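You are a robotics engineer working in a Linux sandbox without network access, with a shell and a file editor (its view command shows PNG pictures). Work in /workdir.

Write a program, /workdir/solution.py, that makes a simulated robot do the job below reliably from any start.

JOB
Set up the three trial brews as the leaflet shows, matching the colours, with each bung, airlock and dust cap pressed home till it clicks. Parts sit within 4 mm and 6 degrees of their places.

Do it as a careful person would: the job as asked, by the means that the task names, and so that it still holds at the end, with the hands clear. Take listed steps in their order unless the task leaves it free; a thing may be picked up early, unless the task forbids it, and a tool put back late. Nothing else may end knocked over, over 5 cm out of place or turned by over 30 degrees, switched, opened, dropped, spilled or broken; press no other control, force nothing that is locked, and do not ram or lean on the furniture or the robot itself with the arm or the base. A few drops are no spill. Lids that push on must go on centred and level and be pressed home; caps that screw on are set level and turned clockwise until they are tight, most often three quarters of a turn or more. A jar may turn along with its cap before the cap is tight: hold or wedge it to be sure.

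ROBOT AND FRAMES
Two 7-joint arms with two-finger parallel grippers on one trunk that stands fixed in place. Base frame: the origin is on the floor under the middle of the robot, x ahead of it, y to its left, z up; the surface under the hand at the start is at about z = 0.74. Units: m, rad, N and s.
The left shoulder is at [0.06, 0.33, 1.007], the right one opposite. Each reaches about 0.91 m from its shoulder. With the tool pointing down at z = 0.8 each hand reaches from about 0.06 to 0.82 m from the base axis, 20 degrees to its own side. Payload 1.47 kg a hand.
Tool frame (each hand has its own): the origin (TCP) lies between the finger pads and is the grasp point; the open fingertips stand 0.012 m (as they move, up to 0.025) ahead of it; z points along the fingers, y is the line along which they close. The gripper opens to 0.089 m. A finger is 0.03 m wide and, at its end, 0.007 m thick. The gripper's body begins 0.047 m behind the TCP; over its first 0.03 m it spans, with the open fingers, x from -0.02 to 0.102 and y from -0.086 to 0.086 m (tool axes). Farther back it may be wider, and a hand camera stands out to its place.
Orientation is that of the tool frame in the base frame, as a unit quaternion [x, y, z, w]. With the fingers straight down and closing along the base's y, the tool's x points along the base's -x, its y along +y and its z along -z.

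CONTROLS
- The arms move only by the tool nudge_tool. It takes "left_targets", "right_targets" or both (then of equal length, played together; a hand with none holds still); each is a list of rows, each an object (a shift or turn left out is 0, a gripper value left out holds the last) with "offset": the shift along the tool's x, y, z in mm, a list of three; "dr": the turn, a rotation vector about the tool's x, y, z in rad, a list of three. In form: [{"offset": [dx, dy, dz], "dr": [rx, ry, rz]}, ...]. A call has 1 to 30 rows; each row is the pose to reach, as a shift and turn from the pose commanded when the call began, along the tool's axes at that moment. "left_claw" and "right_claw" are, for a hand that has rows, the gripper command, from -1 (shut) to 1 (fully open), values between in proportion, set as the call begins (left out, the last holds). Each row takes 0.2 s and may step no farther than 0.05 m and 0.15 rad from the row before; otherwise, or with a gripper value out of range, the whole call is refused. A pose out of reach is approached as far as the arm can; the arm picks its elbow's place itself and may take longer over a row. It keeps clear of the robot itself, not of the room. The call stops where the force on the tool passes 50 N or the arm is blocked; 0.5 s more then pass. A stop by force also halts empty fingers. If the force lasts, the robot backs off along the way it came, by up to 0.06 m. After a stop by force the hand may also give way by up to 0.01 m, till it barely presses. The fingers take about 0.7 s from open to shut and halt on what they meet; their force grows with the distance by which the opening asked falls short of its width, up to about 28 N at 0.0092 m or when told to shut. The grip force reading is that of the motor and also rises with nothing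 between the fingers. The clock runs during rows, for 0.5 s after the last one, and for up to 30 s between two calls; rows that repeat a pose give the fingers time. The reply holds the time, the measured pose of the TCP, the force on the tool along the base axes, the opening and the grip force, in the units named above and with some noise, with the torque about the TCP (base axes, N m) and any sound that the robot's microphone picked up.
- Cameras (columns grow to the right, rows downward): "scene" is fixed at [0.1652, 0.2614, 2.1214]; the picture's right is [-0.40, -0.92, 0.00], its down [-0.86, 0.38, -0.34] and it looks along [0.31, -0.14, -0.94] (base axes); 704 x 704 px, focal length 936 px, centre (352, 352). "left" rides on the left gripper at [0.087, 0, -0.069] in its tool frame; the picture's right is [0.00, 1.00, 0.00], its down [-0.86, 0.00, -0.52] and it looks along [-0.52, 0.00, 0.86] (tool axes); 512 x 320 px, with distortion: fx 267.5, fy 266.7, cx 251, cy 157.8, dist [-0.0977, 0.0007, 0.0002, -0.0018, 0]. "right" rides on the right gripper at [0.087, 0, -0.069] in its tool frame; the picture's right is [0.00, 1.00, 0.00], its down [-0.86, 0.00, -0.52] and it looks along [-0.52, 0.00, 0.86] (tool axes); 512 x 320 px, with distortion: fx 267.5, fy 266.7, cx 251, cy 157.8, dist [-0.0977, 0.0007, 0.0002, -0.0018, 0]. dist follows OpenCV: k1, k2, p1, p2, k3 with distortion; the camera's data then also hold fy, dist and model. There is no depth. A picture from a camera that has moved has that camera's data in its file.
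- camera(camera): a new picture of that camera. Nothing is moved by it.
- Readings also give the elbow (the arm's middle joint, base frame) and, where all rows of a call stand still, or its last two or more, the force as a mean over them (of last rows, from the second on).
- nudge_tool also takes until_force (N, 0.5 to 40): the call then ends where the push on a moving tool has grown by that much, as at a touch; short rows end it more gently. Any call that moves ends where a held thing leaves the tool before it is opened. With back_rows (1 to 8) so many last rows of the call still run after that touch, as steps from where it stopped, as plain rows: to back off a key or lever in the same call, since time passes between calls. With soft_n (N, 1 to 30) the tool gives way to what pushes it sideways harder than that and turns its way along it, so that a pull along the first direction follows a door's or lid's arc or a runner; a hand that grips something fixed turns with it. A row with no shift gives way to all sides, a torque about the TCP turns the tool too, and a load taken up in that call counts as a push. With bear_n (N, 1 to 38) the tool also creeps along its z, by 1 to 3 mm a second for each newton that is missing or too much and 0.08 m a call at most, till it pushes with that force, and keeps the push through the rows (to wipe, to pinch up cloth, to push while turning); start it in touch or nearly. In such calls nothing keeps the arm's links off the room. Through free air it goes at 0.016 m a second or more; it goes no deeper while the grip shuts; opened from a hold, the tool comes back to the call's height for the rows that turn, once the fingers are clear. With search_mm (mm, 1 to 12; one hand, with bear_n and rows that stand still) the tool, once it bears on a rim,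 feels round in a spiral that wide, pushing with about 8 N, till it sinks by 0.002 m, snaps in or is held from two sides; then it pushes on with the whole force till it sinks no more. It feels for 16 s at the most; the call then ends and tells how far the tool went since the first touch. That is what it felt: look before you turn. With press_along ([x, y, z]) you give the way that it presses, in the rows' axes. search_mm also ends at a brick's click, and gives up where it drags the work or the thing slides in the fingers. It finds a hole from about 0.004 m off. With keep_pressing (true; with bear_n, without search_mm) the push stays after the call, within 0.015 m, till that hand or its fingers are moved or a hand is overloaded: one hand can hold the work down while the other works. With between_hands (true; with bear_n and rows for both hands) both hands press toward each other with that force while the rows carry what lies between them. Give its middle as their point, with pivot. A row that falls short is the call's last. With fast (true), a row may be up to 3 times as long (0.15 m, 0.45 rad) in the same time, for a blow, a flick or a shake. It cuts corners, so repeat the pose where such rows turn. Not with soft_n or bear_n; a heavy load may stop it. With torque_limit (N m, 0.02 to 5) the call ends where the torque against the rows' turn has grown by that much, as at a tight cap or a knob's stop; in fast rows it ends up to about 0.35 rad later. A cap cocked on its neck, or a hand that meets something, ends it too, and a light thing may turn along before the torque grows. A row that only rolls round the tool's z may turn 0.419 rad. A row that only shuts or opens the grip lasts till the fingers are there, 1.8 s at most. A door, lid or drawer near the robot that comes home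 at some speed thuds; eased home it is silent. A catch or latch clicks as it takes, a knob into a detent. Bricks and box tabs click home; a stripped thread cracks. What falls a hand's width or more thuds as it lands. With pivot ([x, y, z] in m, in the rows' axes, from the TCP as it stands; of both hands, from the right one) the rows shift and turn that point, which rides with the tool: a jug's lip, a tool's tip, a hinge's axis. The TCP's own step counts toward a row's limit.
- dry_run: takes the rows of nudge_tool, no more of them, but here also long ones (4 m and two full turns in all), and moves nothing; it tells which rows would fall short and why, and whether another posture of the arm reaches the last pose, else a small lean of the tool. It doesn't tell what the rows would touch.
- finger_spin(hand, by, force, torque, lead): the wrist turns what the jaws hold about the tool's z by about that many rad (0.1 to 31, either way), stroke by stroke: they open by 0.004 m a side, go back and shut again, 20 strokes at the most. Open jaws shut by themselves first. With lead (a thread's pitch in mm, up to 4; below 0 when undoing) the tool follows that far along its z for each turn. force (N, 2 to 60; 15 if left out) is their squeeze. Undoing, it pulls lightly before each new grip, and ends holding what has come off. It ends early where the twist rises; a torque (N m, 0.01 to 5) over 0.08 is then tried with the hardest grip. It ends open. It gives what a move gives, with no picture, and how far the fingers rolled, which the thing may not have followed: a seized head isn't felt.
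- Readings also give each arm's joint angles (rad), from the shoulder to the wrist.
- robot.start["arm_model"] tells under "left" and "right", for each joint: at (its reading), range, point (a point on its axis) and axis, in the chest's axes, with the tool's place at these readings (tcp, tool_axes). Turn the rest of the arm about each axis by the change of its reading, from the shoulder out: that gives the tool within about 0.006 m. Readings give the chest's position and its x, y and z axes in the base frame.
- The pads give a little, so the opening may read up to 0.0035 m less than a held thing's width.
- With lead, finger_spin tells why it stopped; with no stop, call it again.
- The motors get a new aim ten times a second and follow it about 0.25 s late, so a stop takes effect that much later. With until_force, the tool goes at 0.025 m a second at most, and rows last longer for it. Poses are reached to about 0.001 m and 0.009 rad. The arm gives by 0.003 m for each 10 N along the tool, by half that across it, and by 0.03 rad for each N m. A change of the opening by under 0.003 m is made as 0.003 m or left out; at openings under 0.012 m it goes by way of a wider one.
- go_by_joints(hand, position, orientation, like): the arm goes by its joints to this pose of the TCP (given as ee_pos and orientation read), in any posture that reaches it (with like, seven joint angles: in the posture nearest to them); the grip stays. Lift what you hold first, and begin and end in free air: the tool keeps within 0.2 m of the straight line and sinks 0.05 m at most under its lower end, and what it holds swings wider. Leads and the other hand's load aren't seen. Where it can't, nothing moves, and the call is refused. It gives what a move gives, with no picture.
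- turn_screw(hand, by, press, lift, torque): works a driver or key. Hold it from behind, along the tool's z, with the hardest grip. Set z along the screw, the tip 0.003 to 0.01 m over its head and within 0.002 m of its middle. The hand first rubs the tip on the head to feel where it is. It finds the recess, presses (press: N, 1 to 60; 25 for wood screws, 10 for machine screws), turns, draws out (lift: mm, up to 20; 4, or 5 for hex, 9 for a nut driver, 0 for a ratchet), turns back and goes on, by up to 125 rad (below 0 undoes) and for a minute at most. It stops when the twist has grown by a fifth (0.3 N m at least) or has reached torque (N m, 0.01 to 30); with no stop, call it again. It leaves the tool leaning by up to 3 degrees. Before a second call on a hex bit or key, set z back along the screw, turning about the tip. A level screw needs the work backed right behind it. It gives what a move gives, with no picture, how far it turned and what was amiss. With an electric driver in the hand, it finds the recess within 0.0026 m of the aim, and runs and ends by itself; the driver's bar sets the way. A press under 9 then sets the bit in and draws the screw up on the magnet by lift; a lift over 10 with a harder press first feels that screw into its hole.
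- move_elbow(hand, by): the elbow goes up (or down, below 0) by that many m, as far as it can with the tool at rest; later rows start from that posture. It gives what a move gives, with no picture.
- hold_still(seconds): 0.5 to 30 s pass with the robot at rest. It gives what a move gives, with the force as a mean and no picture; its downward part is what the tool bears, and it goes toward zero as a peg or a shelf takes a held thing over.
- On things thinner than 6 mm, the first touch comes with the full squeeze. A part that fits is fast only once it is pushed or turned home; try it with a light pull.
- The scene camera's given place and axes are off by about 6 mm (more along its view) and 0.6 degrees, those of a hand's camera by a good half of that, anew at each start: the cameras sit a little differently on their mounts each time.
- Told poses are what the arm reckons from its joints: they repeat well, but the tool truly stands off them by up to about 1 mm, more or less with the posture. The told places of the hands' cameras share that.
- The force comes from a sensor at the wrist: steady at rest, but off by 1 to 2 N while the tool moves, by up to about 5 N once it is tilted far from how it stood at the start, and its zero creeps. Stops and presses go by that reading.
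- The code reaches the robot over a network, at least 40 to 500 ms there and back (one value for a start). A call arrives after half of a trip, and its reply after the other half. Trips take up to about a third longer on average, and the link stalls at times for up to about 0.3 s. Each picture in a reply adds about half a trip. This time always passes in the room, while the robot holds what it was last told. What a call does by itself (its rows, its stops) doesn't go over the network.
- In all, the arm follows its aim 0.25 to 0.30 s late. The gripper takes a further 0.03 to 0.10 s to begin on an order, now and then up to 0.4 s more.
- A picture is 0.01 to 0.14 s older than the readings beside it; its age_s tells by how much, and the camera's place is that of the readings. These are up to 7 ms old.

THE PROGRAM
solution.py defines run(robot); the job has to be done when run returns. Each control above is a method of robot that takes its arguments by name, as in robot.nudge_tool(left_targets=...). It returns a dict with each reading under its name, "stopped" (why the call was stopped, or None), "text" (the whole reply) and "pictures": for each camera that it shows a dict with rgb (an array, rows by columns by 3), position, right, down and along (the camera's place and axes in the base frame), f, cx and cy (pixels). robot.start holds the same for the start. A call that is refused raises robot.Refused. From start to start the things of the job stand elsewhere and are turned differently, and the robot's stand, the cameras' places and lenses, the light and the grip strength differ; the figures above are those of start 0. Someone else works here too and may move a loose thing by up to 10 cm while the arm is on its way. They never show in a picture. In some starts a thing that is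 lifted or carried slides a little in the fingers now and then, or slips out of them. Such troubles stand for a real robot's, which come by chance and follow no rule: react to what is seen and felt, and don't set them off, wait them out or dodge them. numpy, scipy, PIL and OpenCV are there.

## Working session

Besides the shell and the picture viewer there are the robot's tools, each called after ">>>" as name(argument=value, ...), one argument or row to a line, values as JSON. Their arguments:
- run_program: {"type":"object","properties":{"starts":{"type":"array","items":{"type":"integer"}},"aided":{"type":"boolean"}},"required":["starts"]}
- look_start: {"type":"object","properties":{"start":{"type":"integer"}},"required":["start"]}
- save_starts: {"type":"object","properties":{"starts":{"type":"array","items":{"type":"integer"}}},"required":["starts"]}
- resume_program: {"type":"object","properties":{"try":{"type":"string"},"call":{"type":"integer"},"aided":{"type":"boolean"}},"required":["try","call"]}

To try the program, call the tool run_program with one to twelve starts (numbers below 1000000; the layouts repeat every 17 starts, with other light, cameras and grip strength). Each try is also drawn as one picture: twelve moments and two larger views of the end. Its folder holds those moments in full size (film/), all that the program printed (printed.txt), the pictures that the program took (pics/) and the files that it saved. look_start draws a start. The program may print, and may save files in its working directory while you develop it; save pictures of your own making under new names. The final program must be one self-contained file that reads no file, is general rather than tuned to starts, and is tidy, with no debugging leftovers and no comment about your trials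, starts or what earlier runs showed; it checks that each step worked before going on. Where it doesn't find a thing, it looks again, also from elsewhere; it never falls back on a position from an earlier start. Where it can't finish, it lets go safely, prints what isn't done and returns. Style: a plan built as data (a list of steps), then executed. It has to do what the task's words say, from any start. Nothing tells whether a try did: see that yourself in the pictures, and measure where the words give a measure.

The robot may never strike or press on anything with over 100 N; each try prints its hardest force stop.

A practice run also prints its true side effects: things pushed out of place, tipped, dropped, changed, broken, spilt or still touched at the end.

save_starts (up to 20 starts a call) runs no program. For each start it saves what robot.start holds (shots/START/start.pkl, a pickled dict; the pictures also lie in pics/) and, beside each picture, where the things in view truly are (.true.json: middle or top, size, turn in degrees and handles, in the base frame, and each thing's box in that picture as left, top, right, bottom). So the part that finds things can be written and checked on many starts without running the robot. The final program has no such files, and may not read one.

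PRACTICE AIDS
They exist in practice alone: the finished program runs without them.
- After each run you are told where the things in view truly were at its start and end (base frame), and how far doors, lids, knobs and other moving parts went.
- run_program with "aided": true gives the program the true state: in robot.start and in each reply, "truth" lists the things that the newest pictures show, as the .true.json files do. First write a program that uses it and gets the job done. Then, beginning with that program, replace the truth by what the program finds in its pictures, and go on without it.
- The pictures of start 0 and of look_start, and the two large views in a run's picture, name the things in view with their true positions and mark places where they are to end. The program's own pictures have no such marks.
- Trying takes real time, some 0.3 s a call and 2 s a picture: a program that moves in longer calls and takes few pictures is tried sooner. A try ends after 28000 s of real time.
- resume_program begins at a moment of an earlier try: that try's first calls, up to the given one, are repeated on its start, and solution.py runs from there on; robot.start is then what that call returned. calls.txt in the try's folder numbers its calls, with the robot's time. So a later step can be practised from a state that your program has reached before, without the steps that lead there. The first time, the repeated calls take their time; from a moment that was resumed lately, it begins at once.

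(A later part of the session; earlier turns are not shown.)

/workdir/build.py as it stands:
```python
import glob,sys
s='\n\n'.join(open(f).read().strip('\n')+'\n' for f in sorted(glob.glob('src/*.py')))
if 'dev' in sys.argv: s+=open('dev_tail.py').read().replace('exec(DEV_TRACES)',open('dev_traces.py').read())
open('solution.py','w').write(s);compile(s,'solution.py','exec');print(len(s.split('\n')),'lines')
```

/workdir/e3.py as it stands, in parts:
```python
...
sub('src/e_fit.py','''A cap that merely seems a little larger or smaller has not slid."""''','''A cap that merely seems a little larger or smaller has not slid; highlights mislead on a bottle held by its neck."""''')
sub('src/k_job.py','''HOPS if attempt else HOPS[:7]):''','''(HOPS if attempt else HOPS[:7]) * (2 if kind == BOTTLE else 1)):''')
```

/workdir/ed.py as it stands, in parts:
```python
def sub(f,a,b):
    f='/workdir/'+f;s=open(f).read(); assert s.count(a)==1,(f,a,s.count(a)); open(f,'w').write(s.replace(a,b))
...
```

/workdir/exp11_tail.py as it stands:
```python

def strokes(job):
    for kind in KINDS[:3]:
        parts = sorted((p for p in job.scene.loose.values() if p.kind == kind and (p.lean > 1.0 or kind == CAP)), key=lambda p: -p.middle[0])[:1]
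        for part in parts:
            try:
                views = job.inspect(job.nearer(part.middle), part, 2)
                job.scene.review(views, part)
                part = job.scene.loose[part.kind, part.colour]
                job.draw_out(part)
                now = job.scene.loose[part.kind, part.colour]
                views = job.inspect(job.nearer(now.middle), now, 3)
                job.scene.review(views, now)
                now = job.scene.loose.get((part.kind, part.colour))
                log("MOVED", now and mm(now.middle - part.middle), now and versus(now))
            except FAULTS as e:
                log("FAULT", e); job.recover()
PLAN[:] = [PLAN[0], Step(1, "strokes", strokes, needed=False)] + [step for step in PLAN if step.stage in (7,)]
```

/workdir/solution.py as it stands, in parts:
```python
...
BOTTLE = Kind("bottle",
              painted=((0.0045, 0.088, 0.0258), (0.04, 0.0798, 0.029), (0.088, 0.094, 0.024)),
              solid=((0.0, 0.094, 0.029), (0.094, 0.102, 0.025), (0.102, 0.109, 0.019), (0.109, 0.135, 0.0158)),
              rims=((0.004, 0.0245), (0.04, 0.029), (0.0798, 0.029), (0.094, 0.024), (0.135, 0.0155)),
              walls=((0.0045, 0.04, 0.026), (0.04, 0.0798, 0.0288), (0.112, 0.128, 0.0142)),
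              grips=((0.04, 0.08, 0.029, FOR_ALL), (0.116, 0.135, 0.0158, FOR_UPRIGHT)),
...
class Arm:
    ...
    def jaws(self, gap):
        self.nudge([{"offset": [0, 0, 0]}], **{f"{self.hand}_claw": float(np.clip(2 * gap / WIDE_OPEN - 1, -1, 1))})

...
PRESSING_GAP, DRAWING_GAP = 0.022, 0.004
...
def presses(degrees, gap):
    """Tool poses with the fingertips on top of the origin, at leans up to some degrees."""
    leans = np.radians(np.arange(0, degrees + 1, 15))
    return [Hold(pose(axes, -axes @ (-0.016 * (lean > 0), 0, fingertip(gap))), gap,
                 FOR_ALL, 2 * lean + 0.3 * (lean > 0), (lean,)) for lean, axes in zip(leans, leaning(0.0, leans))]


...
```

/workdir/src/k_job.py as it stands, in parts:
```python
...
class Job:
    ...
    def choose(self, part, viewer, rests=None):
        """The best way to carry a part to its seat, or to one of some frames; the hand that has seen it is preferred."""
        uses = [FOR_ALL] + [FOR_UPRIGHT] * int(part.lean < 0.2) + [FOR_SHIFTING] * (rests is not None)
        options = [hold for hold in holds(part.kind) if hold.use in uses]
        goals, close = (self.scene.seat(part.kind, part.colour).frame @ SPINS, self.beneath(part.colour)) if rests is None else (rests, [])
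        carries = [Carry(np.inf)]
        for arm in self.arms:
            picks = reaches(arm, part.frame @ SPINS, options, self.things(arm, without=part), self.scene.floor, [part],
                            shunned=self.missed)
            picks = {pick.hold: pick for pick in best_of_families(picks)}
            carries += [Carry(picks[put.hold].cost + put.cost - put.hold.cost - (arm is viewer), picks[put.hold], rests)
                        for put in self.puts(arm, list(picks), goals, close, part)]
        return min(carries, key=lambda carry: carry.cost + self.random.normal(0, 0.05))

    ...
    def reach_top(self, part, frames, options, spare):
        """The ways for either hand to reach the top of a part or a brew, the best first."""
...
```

```bash
cd /workdir; python3 - <<'EOF'
from ed import *
sub('src/k_job.py', """        for arm in self.arms:
            arm.jaws(DRAWING_GAP)
        found = list(filter(clear_stroke, self.reach_top(part, frames, presses(75, DRAWING_GAP), 0.0)))""",
"""        gap = PRESSING_GAP if part.kind == BOTTLE else DRAWING_GAP
        for arm in self.arms:
            arm.jaws(gap)
        found = list(filter(clear_stroke, self.reach_top(part, frames, presses(75, gap), 0.0)))""")
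EOF
sed -i 's/for kind in KINDS\[:3\]:/for kind in (BOTTLE, BOTTLE):/' exp11_tail.py; python3 build.py dev; cat exp11_tail.py >> solution.py
```

```text
2396 lines
```

>>> run_program(
  starts=[12,8],
  aided=true,
)

```text
start 12: the program ran to its end; ended at 208 s after 153 calls; force stops 0; side effects: none; picture: runs/056_start12/film.png
truly, at the start (base frame, m): bottle holder middle [0.434, 0.002, 0.76], turned -161.0 degrees; trial bottle middle [0.611, 0.381, 0.817], turned -14.0 degrees; trial bottle middle [0.488, 0.244, 0.817], turned 25.0 degrees; trial bottle middle [0.353, 0.414, 0.769], turned -90.0 degrees; bored bung middle [0.476, -0.395, 0.755], turned 18.0 degrees; airlock middle [0.68, -0.027, 0.755], turned 89.0 degrees; dust cap middle [0.597, -0.265, 0.756], turned -168.0 degrees; bored bung middle [0.473, -0.168, 0.764], turned -137.0 degrees; airlock middle [0.495, -0.315, 0.765], turned 14.0 degrees; dust cap middle [0.573, -0.332, 0.756], turned -90.0 degrees; bored bung middle [0.477, -0.261, 0.764], turned -108.0 degrees; airlock middle [0.651, -0.368, 0.787], turned -130.0 degrees; dust cap middle [0.573, -0.188, 0.756], turned -90.0 degrees; airlock board middle [0.578, -0.26, 0.756], turned -90.0 degrees; trial brew leaflet middle [0.827, -0.249, 0.873], turned -92.0 degrees; bottle board middle [0.568, 0.34, 0.745], turned -90.0 degrees
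truly, at the end (base frame, m): bottle holder middle [0.434, 0.002, 0.76], turned -161.0 degrees; trial bottle middle [0.611, 0.381, 0.817], turned -14.0 degrees; trial bottle middle [0.488, 0.244, 0.817], turned 25.0 degrees; trial bottle middle [0.339, 0.373, 0.769], turned -89.0 degrees; bored bung middle [0.476, -0.395, 0.755], turned 18.0 degrees; airlock middle [0.68, -0.027, 0.755], turned 89.0 degrees; dust cap middle [0.597, -0.265, 0.756], turned -168.0 degrees; bored bung middle [0.473, -0.168, 0.764], turned -137.0 degrees; airlock middle [0.495, -0.315, 0.765], turned 14.0 degrees; dust cap middle [0.573, -0.332, 0.756], turned -90.0 degrees; bored bung middle [0.477, -0.261, 0.764], turned -108.0 degrees; airlock middle [0.651, -0.368, 0.787], turned -130.0 degrees; dust cap middle [0.573, -0.188, 0.756], turned -90.0 degrees

start 8: the program ran to its end; ended at 207 s after 154 calls; force stops 0; side effects: none; picture: runs/056_start8/film.png
truly, at the start (base frame, m): bottle holder middle [0.612, 0.065, 0.76], turned -158.0 degrees; trial bottle middle [0.459, 0.327, 0.769], turned -90.0 degrees; trial bottle middle [0.696, 0.245, 0.817], turned 71.0 degrees; trial bottle middle [0.64, 0.544, 0.769], turned 4.0 degrees; bored bung middle [0.549, -0.313, 0.755], turned -88.0 degrees; airlock middle [0.775, -0.161, 0.788], turned -84.0 degrees; dust cap middle [0.617, -0.275, 0.756], turned 172.0 degrees; bored bung middle [0.517, -0.18, 0.754], turned -87.0 degrees; airlock middle [0.836, -0.224, 0.754], turned 4.0 degrees; dust cap middle [0.656, -0.358, 0.756], turned -137.0 degrees; bored bung middle [0.542, -0.244, 0.755], turned -91.0 degrees; airlock middle [0.835, -0.308, 0.754], turned 177.0 degrees; dust cap middle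 [0.676, -0.187, 0.756], turned -94.0 degrees; bottle board middle [0.668, 0.34, 0.745], turned -90.0 degrees
truly, at the end (base frame, m): bottle holder middle [0.612, 0.065, 0.76], turned -158.0 degrees; trial bottle middle [0.459, 0.327, 0.769], turned -90.0 degrees; trial bottle middle [0.696, 0.245, 0.817], turned 71.0 degrees; trial bottle middle [0.568, 0.538, 0.769], turned 3.0 degrees; bored bung middle [0.549, -0.313, 0.755], turned -88.0 degrees; airlock middle [0.775, -0.161, 0.788], turned -84.0 degrees; dust cap middle [0.617, -0.275, 0.756], turned 172.0 degrees; bored bung middle [0.517, -0.18, 0.754], turned -87.0 degrees; airlock middle [0.836, -0.224, 0.754], turned 4.0 degrees; dust cap middle [0.656, -0.358, 0.756], turned -137.0 degrees; bored bung middle [0.542, -0.244, 0.755], turned -91.0 degrees; airlock middle [0.835, -0.308, 0.754], turned 177.0 degrees; dust cap middle [0.676, -0.187, 0.756], turned -94.0 degrees
```

```bash
cd /workdir; for s in 12 8; do echo == $s; grep -v "solve\|survey" runs/056_start$s/log.txt | cut -c1-190; grep -B2 "'until_force': 12" runs/056_start$s/calls.log | cut -c1-260; done
```

```text
== 12
 100   139 draw_out blue bottle at [0.352, 0.415, 0.769] lean 89.9 az -180 | ERR [-0.7, 0.8, -0.1] tilt 90
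 102   143  = reach_top ['l fam(0.0,) c0.5(h0.0) lean0 az0 op22', 'l fam(0.262,) c1.4(h0.8) lean15 az-105 op22', 'l fam(0.524,) c1.7(h1.3) lean30 az120 op22']
 122   169 MOVED [-6.2, -16.7, -0.4] blue bottle at [0.346, 0.398, 0.768] lean 89.8 az -179 | ERR [-0.9, 1.1, -0.5] tilt 90
 129   176 draw_out blue bottle at [0.346, 0.397, 0.769] lean 90.1 az -179 | ERR [-1.0, 0.4, 0.1] tilt 90
 131   179  = reach_top ['l fam(0.0,) c0.6(h0.0) lean0 az0 op22', 'l fam(0.262,) c1.4(h0.8) lean15 az-105 op22', 'l fam(0.524,) c1.8(h1.3) lean30 az120 op22']
 150   204 MOVED [-6.9, -23.6, -0.3] blue bottle at [0.339, 0.374, 0.769] lean 89.8 az -179 | ERR [0.1, 0.8, -0.2] tilt 90
 153   208 END cpu 40 MB 285
105 150.0 nudge_tool left 22 [-0.4, 0.3, 87.5] {'until_force': 4} -> [0.3779, 0.4174, 0.8228] F[-1.0, -0.1, 2.8] M[-0.01, 0.0, 0.02] gap 0.0215 stopped in row 21 (left hand): the force on the tool changed by as much as was asked; the commanded pose now lies on
106 150.8 nudge_tool left 1 [0.0, -0.0, 2.0] {} -> [0.3782, 0.4175, 0.8227] F[-1.2, -0.2, 5.0] M[-0.05, 0.06, 0.02] gap 0.0215  
107 154.0 nudge_tool left 13 [-52.0, -30.0, 1.1] {'until_force': 12} -> [0.3288, 0.3877, 0.8223] F[2.7, 0.6, 5.2] M[0.0, -0.18, 0.01] gap 0.0218  
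--
133 185.3 nudge_tool left 22 [0.2, 0.3, 87.2] {'until_force': 4} -> [0.3706, 0.4016, 0.8228] F[-0.2, 0.1, 0.2] M[-0.02, -0.01, 0.01] gap 0.0215 stopped in row 21 (left hand): the force on the tool changed by as much as was asked; the commanded pose now lies on
134 186.1 nudge_tool left 1 [-0.0, 0.0, 2.0] {} -> [0.3708, 0.4015, 0.8226] F[-2.2, -0.6, 5.0] M[-0.05, -0.03, -0.01] gap 0.0215  
135 189.3 nudge_tool left 13 [-58.0, 15.5, 0.8] {'until_force': 12} -> [0.3297, 0.3594, 0.8218] F[1.7, 0.4, 3.7] M[0.04, -0.08, -0.02] gap 0.0218  
== 8
 100   138 draw_out blue bottle at [0.64, 0.544, 0.768] lean 90.0 az 93 | ERR [0.0, -0.1, -1.3] tilt 90
 102   141  = reach_top ['l fam(0.0,) c0.1(h0.0) lean0 az0 op22', 'l fam(0.262,) c0.9(h0.8) lean15 az60 op22', 'l fam(0.524,) c1.5(h1.3) lean30 az60 op22']
 121   166 MOVED [-41.1, -4.4, 0.5] blue bottle at [0.599, 0.539, 0.768] lean 90.1 az 93 | ERR [-1.1, 0.5, -0.8] tilt 90
 129   174 draw_out blue bottle at [0.599, 0.539, 0.768] lean 90.1 az 93 | ERR [-1.2, 0.5, -0.9] tilt 90
 131   176  = reach_top ['l fam(0.0,) c0.0(h0.0) lean0 az0 op22', 'l fam(0.262,) c0.9(h0.8) lean15 az30 op22', 'l fam(0.524,) c1.6(h1.3) lean30 az60 op22']
 150   202 MOVED [-30.6, -2.3, -0.3] blue bottle at [0.568, 0.537, 0.768] lean 90.0 az 93 | ERR [0.2, -0.8, -1.2] tilt 90
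 154   207 END cpu 41 MB 295
105 148.5 nudge_tool left 22 [0.4, -0.4, 87.0] {'until_force': 4} -> [0.6462, 0.5268, 0.8225] F[0.4, -0.5, 0.3] M[0.05, 0.06, 0.01] gap 0.022 stopped in row 21 (left hand): the force on the tool changed by as much as was asked; the commanded pose now lies on t
106 149.3 nudge_tool left 1 [0.0, 0.0, 2.0] {} -> [0.6465, 0.5269, 0.8225] F[-0.4, -0.8, 3.0] M[0.1, 0.09, 0.02] gap 0.022  
107 152.6 nudge_tool left 13 [-42.6, -42.3, 0.9] {'until_force': 12} -> [0.5948, 0.498, 0.8214] F[0.2, 1.4, 4.8] M[0.2, -0.03, 0.04] gap 0.0224  
--
133 181.5 nudge_tool left 22 [-0.2, -0.1, 87.3] {'until_force': 4} -> [0.605, 0.5203, 0.8231] F[0.4, -0.6, 0.4] M[0.08, 0.06, 0.0] gap 0.022 stopped in row 21 (left hand): the force on the tool changed by as much as was asked; the commanded pose now lies on th
134 182.3 nudge_tool left 1 [0.0, 0.0, 2.0] {} -> [0.6057, 0.5202, 0.8229] F[0.6, -0.8, 3.5] M[0.06, 0.09, 0.01] gap 0.022  
135 185.5 nudge_tool left 13 [-58.0, -15.3, 0.9] {'until_force': 12} -> [0.5472, 0.5046, 0.8205] F[0.2, 0.7, 2.1] M[0.09, 0.05, 0.02] gap 0.0224  
```

```bash
cd /workdir; python3 build.py; cp solution.py final_E.py; rm -rf src_057; cp -r src src_057; python3 -m pyflakes solution.py 2>/dev/null | head; grep -n "open(\|pickle\|truth\|import " solution.py | head -20
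```

```text
2285 lines
1:import contextlib
2:import copy
3:import itertools
4:from dataclasses import dataclass, replace
5:from functools import lru_cache
7:import cv2
8:import numpy as np
9:from scipy import ndimage
10:from scipy.sparse.csgraph import dijkstra
11:from scipy.spatial import cKDTree
12:from scipy.spatial.distance import cdist
13:from scipy.spatial.transform import Rotation
```

>>> run_program(
  starts=[216,217,218,219,220,221,222,223,224,225,226,227],
)

```text
start 216: the program ran to its end; ended at 1090 s after 922 calls; force stops 0; side effects: none; picture: runs/057_start216/film.png
truly, at the start (base frame, m): bottle holder middle [0.434, 0.002, 0.76], turned -161.0 degrees; trial bottle middle [0.611, 0.381, 0.817], turned -14.0 degrees; trial bottle middle [0.488, 0.244, 0.817], turned 25.0 degrees; trial bottle middle [0.353, 0.414, 0.769], turned -90.0 degrees; bored bung middle [0.476, -0.395, 0.755], turned 18.0 degrees; airlock middle [0.68, -0.027, 0.755], turned 89.0 degrees; dust cap middle [0.597, -0.265, 0.756], turned -168.0 degrees; bored bung middle [0.473, -0.168, 0.764], turned -137.0 degrees; airlock middle [0.495, -0.315, 0.765], turned 14.0 degrees; dust cap middle [0.573, -0.332, 0.756], turned -90.0 degrees; bored bung middle [0.477, -0.261, 0.764], turned -108.0 degrees; airlock middle [0.651, -0.368, 0.787], turned -130.0 degrees; dust cap middle [0.573, -0.188, 0.756], turned -90.0 degrees; airlock board middle [0.578, -0.26, 0.756], turned -90.0 degrees
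truly, at the end (base frame, m): bottle holder middle [0.435, 0.002, 0.76], turned -161.0 degrees; trial bottle middle [0.52, 0.032, 0.821], turned -29.0 degrees; trial bottle middle [0.435, 0.002, 0.821], turned -19.0 degrees; trial bottle middle [0.349, -0.027, 0.821], turned -2.0 degrees; bored bung middle [0.52, 0.032, 0.889], turned -155.0 degrees; airlock middle [0.52, 0.032, 0.919], turned -163.0 degrees; dust cap middle [0.52, 0.032, 0.954], turned -137.0 degrees; bored bung middle [0.435, 0.002, 0.889], turned -111.0 degrees; airlock middle [0.435, 0.002, 0.919], turned -74.0 degrees; dust cap middle [0.435, 0.002, 0.954], turned -60.0 degrees; bored bung middle [0.349, -0.027, 0.889], turned -60.0 degrees; airlock middle [0.349, -0.027, 0.919], turned 176.0 degrees; dust cap middle [0.349, -0.027, 0.954], turned -45.0 degrees
Setback in trying to seat the blue bottle: there is no clear way for the arm

start 217: the program ran to its end; ended at 1144 s after 804 calls; force stops 0; side effects: none; picture: runs/057_start217/film.png
truly, at the start (base frame, m): bottle holder middle [0.625, 0.091, 0.76], turned -12.0 degrees; trial bottle middle [0.698, 0.479, 0.817], turned -67.0 degrees; trial bottle middle [0.552, 0.201, 0.788], turned 170.0 degrees; trial bottle middle [0.7, 0.349, 0.817], turned 32.0 degrees; bored bung middle [0.573, -0.271, 0.764], turned -98.0 degrees; airlock middle [0.741, -0.149, 0.788], turned -98.0 degrees; dust cap middle [0.661, -0.173, 0.756], turned -121.0 degrees; bored bung middle [0.6, -0.099, 0.764], turned -155.0 degrees; airlock middle [0.668, -0.281, 0.765], turned -59.0 degrees; dust cap middle [0.638, -0.326, 0.753], turned -21.0 degrees; bored bung middle [0.638, -0.234, 0.764], turned -9.0 degrees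; airlock middle [0.598, -0.155, 0.765], turned -41.0 degrees; dust cap middle [0.678, -0.102, 0.756], turned 30.0 degrees; airlock board middle [0.657, -0.21, 0.756], turned -98.0 degrees; bottle board middle [0.645, 0.394, 0.745], turned -93.0 degrees
truly, at the end (base frame, m): bottle holder middle [0.625, 0.091, 0.76], turned -12.0 degrees; trial bottle middle [0.539, 0.111, 0.821], turned -111.0 degrees; trial bottle middle [0.625, 0.091, 0.821], turned -148.0 degrees; trial bottle middle [0.714, 0.071, 0.821], turned -12.0 degrees; bored bung middle [0.539, 0.111, 0.889], turned -7.0 degrees; airlock middle [0.539, 0.111, 0.919], turned -69.0 degrees; dust cap middle [0.539, 0.111, 0.954], turned -76.0 degrees; bored bung middle [0.625, 0.091, 0.889], turned 172.0 degrees; airlock middle [0.625, 0.091, 0.919], turned -107.0 degrees; dust cap middle [0.625, 0.091, 0.954], turned 75.0 degrees; bored bung middle [0.714, 0.071, 0.889], turned 37.0 degrees; airlock middle [0.714, 0.071, 0.919], turned -77.0 degrees; dust cap middle [0.714, 0.071, 0.954], turned -45.0 degrees

start 218: the program ran to its end; ended at 1265 s after 968 calls; force stops 1, the hardest at 50 N; side effects: none; picture: runs/057_start218/film.png
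truly, at the start (base frame, m): bottle holder middle [0.605, 0.114, 0.76], turned 76.0 degrees; trial bottle middle [0.749, 0.447, 0.817], turned -83.0 degrees; trial bottle middle [0.746, 0.19, 0.769], turned -1.0 degrees; trial bottle middle [0.666, 0.476, 0.817], turned -13.0 degrees; bored bung middle [0.618, -0.31, 0.764], turned -1.0 degrees; airlock middle [0.834, -0.139, 0.759], turned 72.0 degrees; dust cap middle [0.688, -0.156, 0.756], turned 85.0 degrees; bored bung middle [0.579, -0.131, 0.764], turned 86.0 degrees; airlock middle [0.851, -0.217, 0.755], turned -180.0 degrees; dust cap middle [0.701, -0.313, 0.756], turned 103.0 degrees; bored bung middle [0.628, -0.142, 0.764], turned -85.0 degrees; airlock middle [0.761, -0.006, 0.755], turned -89.0 degrees; dust cap middle [0.682, -0.095, 0.755], turned 157.0 degrees; airlock board middle [0.678, -0.21, 0.756], turned -90.0 degrees
truly, at the end (base frame, m): bottle holder middle [0.605, 0.114, 0.76], turned 76.0 degrees; trial bottle middle [0.583, 0.026, 0.821], turned -112.0 degrees; trial bottle middle [0.605, 0.115, 0.821], turned -36.0 degrees; trial bottle middle [0.627, 0.203, 0.821], turned -56.0 degrees; bored bung middle [0.583, 0.026, 0.889], turned 45.0 degrees; airlock middle [0.583, 0.026, 0.919], turned 33.0 degrees; dust cap middle [0.583, 0.026, 0.954], turned 115.0 degrees; bored bung middle [0.605, 0.115, 0.889], turned 136.0 degrees; airlock middle [0.605, 0.115, 0.919], turned 110.0 degrees; dust cap middle [0.605, 0.115, 0.954], turned 178.0 degrees; bored bung middle [0.627, 0.203, 0.889], turned -55.0 degrees; airlock middle [0.627, 0.203, 0.919], turned 147.0 degrees; dust cap middle [0.627, 0.203, 0.954], turned 137.0 degrees

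start 219: the program ran to its end; ended at 2187 s after 1776 calls; force stops 0; side effects: none; picture: runs/057_start219/film.png
truly, at the start (base frame, m): bottle holder middle [0.587, 0.041, 0.76], turned 173.0 degrees; trial bottle middle [0.6, 0.258, 0.817], turned -90.0 degrees; trial bottle middle [0.526, 0.181, 0.817], turned -25.0 degrees; trial bottle middle [0.477, 0.3, 0.817], turned 180.0 degrees; bored bung middle [0.467, -0.341, 0.764], turned 115.0 degrees; airlock middle [0.688, -0.102, 0.754], turned -93.0 degrees; dust cap middle [0.535, -0.314, 0.756], turned 79.0 degrees; bored bung middle [0.465, -0.194, 0.764], turned 21.0 degrees; airlock middle [0.459, -0.259, 0.765], turned 22.0 degrees; dust cap middle [0.488, -0.409, 0.754], turned -177.0 degrees; bored bung middle [0.555, -0.379, 0.764], turned 3.0 degrees; airlock middle [0.721, -0.401, 0.755], turned 178.0 degrees; dust cap middle [0.566, -0.247, 0.756], turned 36.0 degrees; bottle board middle [0.534, 0.267, 0.745], turned -116.0 degrees; airlock board middle [0.555, -0.298, 0.756], turned -94.0 degrees
truly, at the end (base frame, m): bottle holder middle [0.588, 0.041, 0.76], turned 173.0 degrees; trial bottle middle [0.678, 0.031, 0.821], turned -90.0 degrees; trial bottle middle [0.587, 0.042, 0.821], turned -39.0 degrees; trial bottle middle [0.498, 0.053, 0.821], turned 121.0 degrees; bored bung middle [0.678, 0.031, 0.89], turned 85.0 degrees; airlock middle [0.688, -0.102, 0.754], turned -93.0 degrees; dust cap middle [0.391, -0.226, 0.746], turned -72.0 degrees; bored bung middle [0.587, 0.042, 0.889], turned 49.0 degrees; airlock middle [0.587, 0.042, 0.919], turned 90.0 degrees; dust cap middle [0.587, 0.042, 0.954], turned -62.0 degrees; bored bung middle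 [0.498, 0.053, 0.889], turned 37.0 degrees; airlock middle [0.498, 0.053, 0.919], turned 176.0 degrees; dust cap middle [0.498, 0.053, 0.954], turned 81.0 degrees
Setback in trying to seat the yellow airlock: the yellow airlock is no longer where it was
Setback in trying to seat the red airlock: the red airlock is no longer where it was
Setback in trying to seat the red dust cap: the red dust cap would not go in
Setback in trying to seat the red dust cap: the red dust cap would not go in
Setback in trying to seat the red dust cap: the red dust cap would not go in
Setback in trying to seat the red dust cap: the red dust cap would not go in
Setback in trying to seat the red dust cap: the red dust cap would not go in
Setback in trying to seat the red dust cap: the red dust cap would not go in
Setback in trying to seat the red dust cap: the red dust cap would not go in
Setback in trying to seat the red dust cap: the red dust cap would not go in
Not done: seat the red dust cap; the red dust cap would not go in
Not done: check the red brew

start 220: the program ran to its end; ended at 186 s after 152 calls; force stops 0; side effects: none; picture: runs/057_start220/film.png
truly, at the start (base frame, m): bottle holder middle [0.546, 0.043, 0.76], turned 24.0 degrees; trial bottle middle [0.622, 0.398, 0.817], turned 72.0 degrees; trial bottle middle [0.548, 0.305, 0.817], turned 114.0 degrees; trial bottle middle [0.566, 0.472, 0.817], turned 14.0 degrees; bored bung middle [0.498, -0.366, 0.754], turned -70.0 degrees; airlock middle [0.699, -0.042, 0.754], turned -88.0 degrees; dust cap middle [0.623, -0.21, 0.756], turned -90.0 degrees; bored bung middle [0.497, -0.082, 0.754], turned -93.0 degrees; airlock middle [0.703, -0.21, 0.788], turned -90.0 degrees; dust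 cap middle [0.617, -0.328, 0.754], turned -157.0 degrees; bored bung middle [0.571, -0.109, 0.764], turned -139.0 degrees; airlock middle [0.792, -0.271, 0.755], turned 178.0 degrees; dust cap middle [0.623, -0.138, 0.756], turned -90.0 degrees; airlock board middle [0.628, -0.21, 0.756], turned -90.0 degrees; gingham napkin middle [0.626, -0.518, 0.761], its own corners [[0.591, -0.467, 0.74], [0.537, -0.539, 0.74], [0.736, -0.616, 0.74], [0.697, -0.449, 0.74]], 32% lying open; bottle board middle [0.621, 0.392, 0.745], turned -76.0 degrees
truly, at the end (base frame, m): bottle holder middle [0.546, 0.043, 0.76], turned 24.0 degrees; trial bottle middle [0.622, 0.398, 0.817], turned 72.0 degrees; trial bottle middle [0.548, 0.305, 0.817], turned 114.0 degrees; trial bottle middle [0.566, 0.472, 0.817], turned 14.0 degrees; bored bung middle [0.498, -0.366, 0.754], turned -70.0 degrees; airlock middle [0.699, -0.042, 0.754], turned -88.0 degrees; dust cap middle [0.623, -0.21, 0.756], turned -90.0 degrees; bored bung middle [0.497, -0.082, 0.754], turned -93.0 degrees; airlock middle [0.703, -0.21, 0.788], turned -90.0 degrees; dust cap middle [0.617, -0.328, 0.754], turned -157.0 degrees; bored bung middle [0.571, -0.109, 0.764], turned -139.0 degrees; airlock middle [0.792, -0.271, 0.755], turned 178.0 degrees; dust cap middle [0.623, -0.138, 0.756], turned -90.0 degrees
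Setback in trying to look over the table: the holder is not in sight
Setback in trying to look over the table: axis 1 is out of bounds for array of dimension 0
Setback in trying to look over the table: axis 1 is out of bounds for array of dimension 0
Setback in trying to look over the table: axis 1 is out of bounds for array of dimension 0
Setback in trying to look over the table: axis 1 is out of bounds for array of dimension 0
Setback in trying to look over the table: axis 1 is out of bounds for array of dimension 0
Setback in trying to look over the table: axis 1 is out of bounds for array of dimension 0
Setback in trying to look over the table: axis 1 is out of bounds for array of dimension 0
Setback in trying to take the hands away: there is no clear way for the arm
Setback in trying to take the hands away: there is no clear way for the arm
Setback in trying to take the hands away: there is no clear way for the arm
Setback in trying to take the hands away: there is no clear way for the arm
Setback in trying to take the hands away: there is no clear way for the arm
Setback in trying to take the hands away: there is no clear way for the arm
Setback in trying to take the hands away: there is no clear way for the arm
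Setback in trying to take the hands away: there is no clear way for the arm
Not done: look over the table; axis 1 is out of bounds for array of dimension 0
Not done: seat the red bottle
Not done: seat the yellow bottle
Not done: seat the blue bottle
Not done: seat the red bung
Not done: seat the yellow bung
Not done: seat the blue bung
Not done: seat the red airlock
Not done: seat the yellow airlock
Not done: seat the blue airlock
Not done: seat the red dust cap
Not done: seat the yellow dust cap
Not done: seat the blue dust cap
Not done: check the red brew
Not done: check the yellow brew
Not done: check the blue brew
Not done: take the hands away; there is no clear way for the arm

start 221: the program ran to its end; ended at 1978 s after 1610 calls; force stops 0; side effects: none; picture: runs/057_start221/film.png
truly, at the start (base frame, m): bottle holder middle [0.663, -0.006, 0.76], turned 9.0 degrees; trial bottle middle [0.757, 0.4, 0.817], turned -141.0 degrees; trial bottle middle [0.722, 0.251, 0.817], turned 59.0 degrees; trial bottle middle [0.463, 0.372, 0.769], turned 110.0 degrees; bored bung middle [0.761, -0.127, 0.754], turned -54.0 degrees; airlock middle [0.729, -0.202, 0.788], turned 81.0 degrees; dust cap middle [0.616, -0.339, 0.756], turned 104.0 degrees; bored bung middle [0.587, -0.123, 0.755], turned 179.0 degrees; airlock middle [0.844, -0.195, 0.754], turned -177.0 degrees; dust cap middle [0.673, -0.332, 0.756], turned -90.0 degrees; bored bung middle [0.55, -0.276, 0.755], turned -81.0 degrees; airlock middle [0.695, -0.258, 0.765], turned -138.0 degrees; dust cap middle [0.673, -0.188, 0.756], turned -90.0 degrees; airlock board middle [0.678, -0.26, 0.756], turned -90.0 degrees; bottle board middle [0.689, 0.339, 0.745], turned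 -75.0 degrees
truly, at the end (base frame, m): bottle holder middle [0.664, -0.006, 0.76], turned 9.0 degrees; trial bottle middle [0.575, -0.019, 0.821], turned 158.0 degrees; trial bottle middle [0.664, -0.006, 0.821], turned 41.0 degrees; trial bottle middle [0.752, 0.007, 0.821], turned -166.0 degrees; bored bung middle [0.575, -0.019, 0.889], turned -26.0 degrees; airlock middle [0.575, -0.019, 0.919], turned 109.0 degrees; dust cap middle [0.575, -0.019, 0.954], turned 143.0 degrees; bored bung middle [0.664, -0.006, 0.889], turned 117.0 degrees; airlock middle [0.664, -0.006, 0.919], turned 85.0 degrees; dust cap middle [0.664, -0.006, 0.954], turned -105.0 degrees; bored bung middle [0.752, 0.007, 0.889], turned 93.0 degrees; airlock middle [0.752, 0.007, 0.919], turned 162.0 degrees; dust cap middle [0.752, 0.007, 0.954], turned 87.0 degrees
Setback in trying to seat the blue dust cap: the blue dust cap slipped out of the fingers
Setback in trying to seat the blue dust cap: the blue dust cap would not go in

start 222: the program ran to its end; ended at 1374 s after 1081 calls; force stops 0; side effects: none; picture: runs/057_start222/film.png
truly, at the start (base frame, m): bottle holder middle [0.67, 0.103, 0.76], turned 178.0 degrees; trial bottle middle [0.698, 0.479, 0.817], turned -75.0 degrees; trial bottle middle [0.606, 0.203, 0.784], turned 55.0 degrees; trial bottle middle [0.598, 0.594, 0.769], turned -6.0 degrees; bored bung middle [0.59, -0.237, 0.764], turned -10.0 degrees; airlock middle [0.584, -0.088, 0.762], turned 131.0 degrees; dust cap middle [0.794, -0.224, 0.753], turned 157.0 degrees; bored bung middle [0.579, -0.153, 0.764], turned -54.0 degrees; airlock middle [0.683, -0.229, 0.764], turned 87.0 degrees; dust cap middle [0.661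, -0.264, 0.756], turned 79.0 degrees; bored bung middle [0.713, -0.173, 0.764], turned 112.0 degrees; airlock middle [0.713, -0.325, 0.765], turned 16.0 degrees; dust cap middle [0.65, -0.106, 0.756], turned -93.0 degrees; airlock board middle [0.674, -0.215, 0.756], turned -92.0 degrees; bottle board middle [0.637, 0.387, 0.745], turned -95.0 degrees
truly, at the end (base frame, m): bottle holder middle [0.67, 0.103, 0.76], turned 178.0 degrees; trial bottle middle [0.76, 0.101, 0.821], turned -91.0 degrees; trial bottle middle [0.67, 0.104, 0.821], turned 80.0 degrees; trial bottle middle [0.579, 0.107, 0.821], turned 12.0 degrees; bored bung middle [0.76, 0.101, 0.889], turned -155.0 degrees; airlock middle [0.76, 0.101, 0.919], turned -123.0 degrees; dust cap middle [0.761, 0.102, 0.954], turned -169.0 degrees; bored bung middle [0.67, 0.104, 0.889], turned -24.0 degrees; airlock middle [0.67, 0.104, 0.919], turned 43.0 degrees; dust cap middle [0.67, 0.104, 0.954], turned 167.0 degrees; bored bung middle [0.579, 0.107, 0.889], turned 138.0 degrees; airlock middle [0.579, 0.107, 0.919], turned -61.0 degrees; dust cap middle [0.579, 0.107, 0.954], turned 25.0 degrees
Setback in trying to seat the yellow bottle: there is no way to look at the yellow dot
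Setback in trying to seat the red bottle: the red bottle is no longer where it was
Setback in trying to seat the red bung: the red bung is no longer where it was

start 223: the program ran to its end; ended at 1183 s after 943 calls; force stops 0; side effects: none; picture: runs/057_start223/film.png
truly, at the start (base frame, m): bottle holder middle [0.58, 0.042, 0.76], turned -155.0 degrees; trial bottle middle [0.682, 0.326, 0.817], turned -102.0 degrees; trial bottle middle [0.825, 0.211, 0.769], turned 98.0 degrees; trial bottle middle [0.569, 0.485, 0.769], turned -180.0 degrees; bored bung middle [0.666, -0.391, 0.764], turned -92.0 degrees; airlock middle [0.764, -0.09, 0.755], turned 88.0 degrees; dust cap middle [0.673, -0.322, 0.756], turned -92.0 degrees; bored bung middle [0.545, -0.254, 0.754], turned -112.0 degrees; airlock middle [0.699, -0.455, 0.759], turned -152.0 degrees; dust cap middle [0.65, -0.216, 0.756], turned 48.0 degrees; bored bung middle [0.619, -0.302, 0.764], turned -82.0 degrees; airlock middle [0.838, -0.285, 0.755], turned -12.0 degrees; dust cap middle [0.714, -0.258, 0.756], turned -2.0 degrees; bottle board middle [0.623, 0.293, 0.745], turned -87.0 degrees; gingham napkin middle [0.676, -0.618, 0.761], its own corners [[0.641, -0.567, 0.74], [0.587, -0.639, 0.74], [0.786, -0.716, 0.74], [0.747, -0.549, 0.74]], 32% lying open
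truly, at the end (base frame, m): bottle holder middle [0.58, 0.043, 0.76], turned -155.0 degrees; trial bottle middle [0.661, 0.082, 0.821], turned -132.0 degrees; trial bottle middle [0.58, 0.042, 0.821], turned -160.0 degrees; trial bottle middle [0.498, 0.005, 0.821], turned -165.0 degrees; bored bung middle [0.661, 0.082, 0.889], turned -16.0 degrees; airlock middle [0.661, 0.082, 0.919], turned 10.0 degrees; dust cap middle [0.662, 0.082, 0.954], turned -93.0 degrees; bored bung middle [0.58, 0.042, 0.889], turned -82.0 degrees; airlock middle [0.58, 0.042, 0.919], turned -135.0 degrees; dust cap middle [0.58, 0.042, 0.954], turned 45.0 degrees; bored bung middle [0.498, 0.005, 0.889], turned -53.0 degrees; airlock middle [0.498, 0.005, 0.919], turned 149.0 degrees; dust cap middle [0.498, 0.005, 0.954], turned 24.0 degrees
Setback in trying to bring far parts within easy reach: the fingers missed the blue airlock

start 224: the program ran to its end; ended at 1832 s after 1157 calls; force stops 0; side effects: none; picture: runs/057_start224/film.png
truly, at the start (base frame, m): bottle holder middle [0.674, -0.069, 0.76], turned -96.0 degrees; trial bottle middle [0.7, 0.326, 0.817], turned 81.0 degrees; trial bottle middle [0.69, 0.09, 0.801], turned 174.0 degrees; trial bottle middle [0.625, 0.239, 0.817], turned -14.0 degrees; bored bung middle [0.591, -0.447, 0.755], turned -98.0 degrees; airlock middle [0.899, -0.271, 0.754], turned -179.0 degrees; dust cap middle [0.709, -0.345, 0.756], turned -136.0 degrees; bored bung middle [0.62, -0.292, 0.764], turned 134.0 degrees; airlock middle [0.803, -0.36, 0.788], turned -90.0 degrees; dust cap middle [0.73, -0.416, 0.756], turned -24.0 degrees; bored bung middle [0.664, -0.403, 0.764], turned -85.0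 degrees; airlock middle [0.769, -0.498, 0.758], turned -32.0 degrees; dust cap middle [0.733, -0.267, 0.756], turned -113.0 degrees; bottle board middle [0.668, 0.258, 0.745], turned -89.0 degrees
truly, at the end (base frame, m): bottle holder middle [0.675, -0.069, 0.76], turned -96.0 degrees; trial bottle middle [0.685, 0.02, 0.821], turned 63.0 degrees; trial bottle middle [0.674, -0.069, 0.821], turned 167.0 degrees; trial bottle middle [0.664, -0.158, 0.821], turned -54.0 degrees; bored bung middle [0.685, 0.02, 0.889], turned 24.0 degrees; airlock middle [0.685, 0.02, 0.919], turned 119.0 degrees; dust cap middle [0.685, 0.02, 0.954], turned -120.0 degrees; bored bung middle [0.674, -0.069, 0.889], turned 152.0 degrees; airlock middle [0.674, -0.069, 0.919], turned -75.0 degrees; dust cap middle [0.674, -0.069, 0.954], turned 23.0 degrees; bored bung middle [0.664, -0.158, 0.889], turned -83.0 degrees; airlock middle [0.665, -0.158, 0.919], turned 3.0 degrees; dust cap middle [0.665, -0.158, 0.954], turned -113.0 degrees
Setback in trying to seat the red bottle: the red bottle slipped out of the fingers
Setback in trying to seat the blue airlock: the blue airlock slipped out of the fingers

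start 225: the program ran to its end; ended at 992 s after 823 calls; force stops 0; side effects: none; picture: runs/057_start225/film.png
truly, at the start (base frame, m): bottle holder middle [0.521, 0.057, 0.76], turned -7.0 degrees; trial bottle middle [0.593, 0.579, 0.769], turned 1.0 degrees; trial bottle middle [0.554, 0.303, 0.817], turned 102.0 degrees; trial bottle middle [0.616, 0.404, 0.817], turned -19.0 degrees; bored bung middle [0.458, -0.219, 0.764], turned -122.0 degrees; airlock middle [0.679, -0.173, 0.788], turned -118.0 degrees; dust cap middle [0.585, -0.216, 0.756], turned 19.0 degrees; bored bung middle [0.546, -0.103, 0.764], turned -118.0 degrees; airlock middle [0.646, -0.237, 0.788], turned -118.0 degrees; dust cap middle [0.548, -0.281, 0.756], turned -21.0 degrees; bored bung middle [0.47, -0.144, 0.754], turned -165.0 degrees; airlock middle [0.707, -0.335, 0.755], turned 144.0 degrees; dust cap middle [0.641, -0.103, 0.754], turned -102.0 degrees; airlock board middle [0.579, -0.202, 0.756], turned -118.0 degrees; bottle board middle [0.565, 0.39, 0.745], turned -90.0 degrees
truly, at the end (base frame, m): bottle holder middle [0.52, 0.058, 0.76], turned -7.0 degrees; trial bottle middle [0.431, 0.068, 0.821], turned -6.0 degrees; trial bottle middle [0.522, 0.058, 0.821], turned 56.0 degrees; trial bottle middle [0.611, 0.047, 0.821], turned -35.0 degrees; bored bung middle [0.431, 0.068, 0.889], turned -107.0 degrees; airlock middle [0.431, 0.068, 0.919], turned -100.0 degrees; dust cap middle [0.431, 0.068, 0.954], turned 79.0 degrees; bored bung middle [0.522, 0.058, 0.889], turned -117.0 degrees; airlock middle [0.522, 0.059, 0.919], turned -73.0 degrees; dust cap middle [0.522, 0.059, 0.954], turned 8.0 degrees; bored bung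 middle [0.611, 0.047, 0.889], turned 77.0 degrees; airlock middle [0.611, 0.047, 0.919], turned 153.0 degrees; dust cap middle [0.611, 0.047, 0.954], turned -105.0 degrees
Setback in trying to seat the yellow dust cap: the yellow dust cap is no longer where it was

start 226: the program ran to its end; ended at 1202 s after 946 calls; force stops 0; side effects: none; picture: runs/057_start226/film.png
truly, at the start (base frame, m): bottle holder middle [0.617, -0.102, 0.76], turned 103.0 degrees; trial bottle middle [0.599, 0.279, 0.817], turned 8.0 degrees; trial bottle middle [0.578, 0.115, 0.817], turned -165.0 degrees; trial bottle middle [0.473, 0.238, 0.817], turned 174.0 degrees; bored bung middle [0.473, -0.487, 0.764], turned -119.0 degrees; airlock middle [0.723, -0.335, 0.755], turned -3.0 degrees; dust cap middle [0.571, -0.395, 0.756], turned -91.0 degrees; bored bung middle [0.468, -0.313, 0.764], turned 36.0 degrees; airlock middle [0.651, -0.397, 0.788], turned -91.0 degrees; dust cap middle [0.538, -0.483, 0.756], turned -134.0 degrees; bored bung middle [0.514, -0.378, 0.764], turned 149.0 degrees; airlock middle [0.646, -0.538, 0.755], turned -84.0 degrees; dust cap middle [0.575, -0.291, 0.756], turned 97.0 degrees; bottle board middle [0.545, 0.191, 0.745], turned -97.0 degrees; airlock board middle [0.576, -0.395, 0.756], turned -91.0 degrees
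truly, at the end (base frame, m): bottle holder middle [0.618, -0.101, 0.76], turned 103.0 degrees; trial bottle middle [0.639, -0.188, 0.821], turned 5.0 degrees; trial bottle middle [0.619, -0.102, 0.821], turned -150.0 degrees; trial bottle middle [0.599, -0.012, 0.821], turned 162.0 degrees; bored bung middle [0.639, -0.188, 0.889], turned -30.0 degrees; airlock middle [0.639, -0.188, 0.919], turned 82.0 degrees; dust cap middle [0.639, -0.188, 0.954], turned -90.0 degrees; bored bung middle [0.619, -0.102, 0.889], turned 80.0 degrees; airlock middle [0.619, -0.102, 0.919], turned -62.0 degrees; dust cap middle [0.619, -0.102, 0.954], turned -107.0 degrees; bored bung middle [0.599, -0.012, 0.889], turned -151.0 degrees
Setback in trying to seat the red airlock: the red airlock is no longer where it was

start 227: the program ran to its end; ended at 1276 s after 999 calls; force stops 0; side effects: none; picture: runs/057_start227/film.png
truly, at the start (base frame, m): bottle holder middle [0.497, 0.052, 0.76], turned -139.0 degrees; trial bottle middle [0.697, 0.32, 0.817], turned 24.0 degrees; trial bottle middle [0.551, 0.251, 0.817], turned -94.0 degrees; trial bottle middle [0.436, 0.383, 0.769], turned -101.0 degrees; bored bung middle [0.529, -0.359, 0.764], turned 12.0 degrees; airlock middle [0.695, -0.198, 0.788], turned -87.0 degrees; dust cap middle [0.606, -0.271, 0.756], turned -120.0 degrees; bored bung middle [0.521, -0.177, 0.764], turned -175.0 degrees; airlock middle [0.751, -0.267, 0.775], turned -70.0 degrees; dust cap middle [0.623, -0.346, 0.756], turned -87.0 degrees; bored bung middle [0.69, -0.133, 0.755], turned 3.0 degrees; airlock middle [0.703, -0.341, 0.788], turned -87.0 degrees; dust cap middle [0.596, -0.169, 0.756], turned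 -92.0 degrees; bottle board middle [0.617, 0.341, 0.745], turned -99.0 degrees; airlock board middle [0.624, -0.274, 0.756], turned -87.0 degrees
truly, at the end (base frame, m): bottle holder middle [0.497, 0.052, 0.76], turned -139.0 degrees; trial bottle middle [0.565, 0.11, 0.821], turned 25.0 degrees; trial bottle middle [0.497, 0.052, 0.821], turned -124.0 degrees; trial bottle middle [0.429, -0.006, 0.821], turned 155.0 degrees; bored bung middle [0.565, 0.11, 0.889], turned 42.0 degrees; airlock middle [0.565, 0.11, 0.919], turned -56.0 degrees; dust cap middle [0.565, 0.11, 0.954], turned -65.0 degrees; bored bung middle [0.497, 0.052, 0.889], turned -177.0 degrees; airlock middle [0.497, 0.052, 0.919], turned 66.0 degrees; dust cap middle [0.497, 0.052, 0.954], turned -60.0 degrees; bored bung middle [0.429, -0.006, 0.889], turned 66.0 degrees; airlock middle [0.429, -0.006, 0.919], turned -14.0 degrees; dust cap middle [0.429, -0.006, 0.954], turned -47.0 degrees
Setback in trying to seat the blue bottle: there is no way to look at the blue bottle
Setback in trying to seat the red dust cap: the red dust cap is no longer where it was
```

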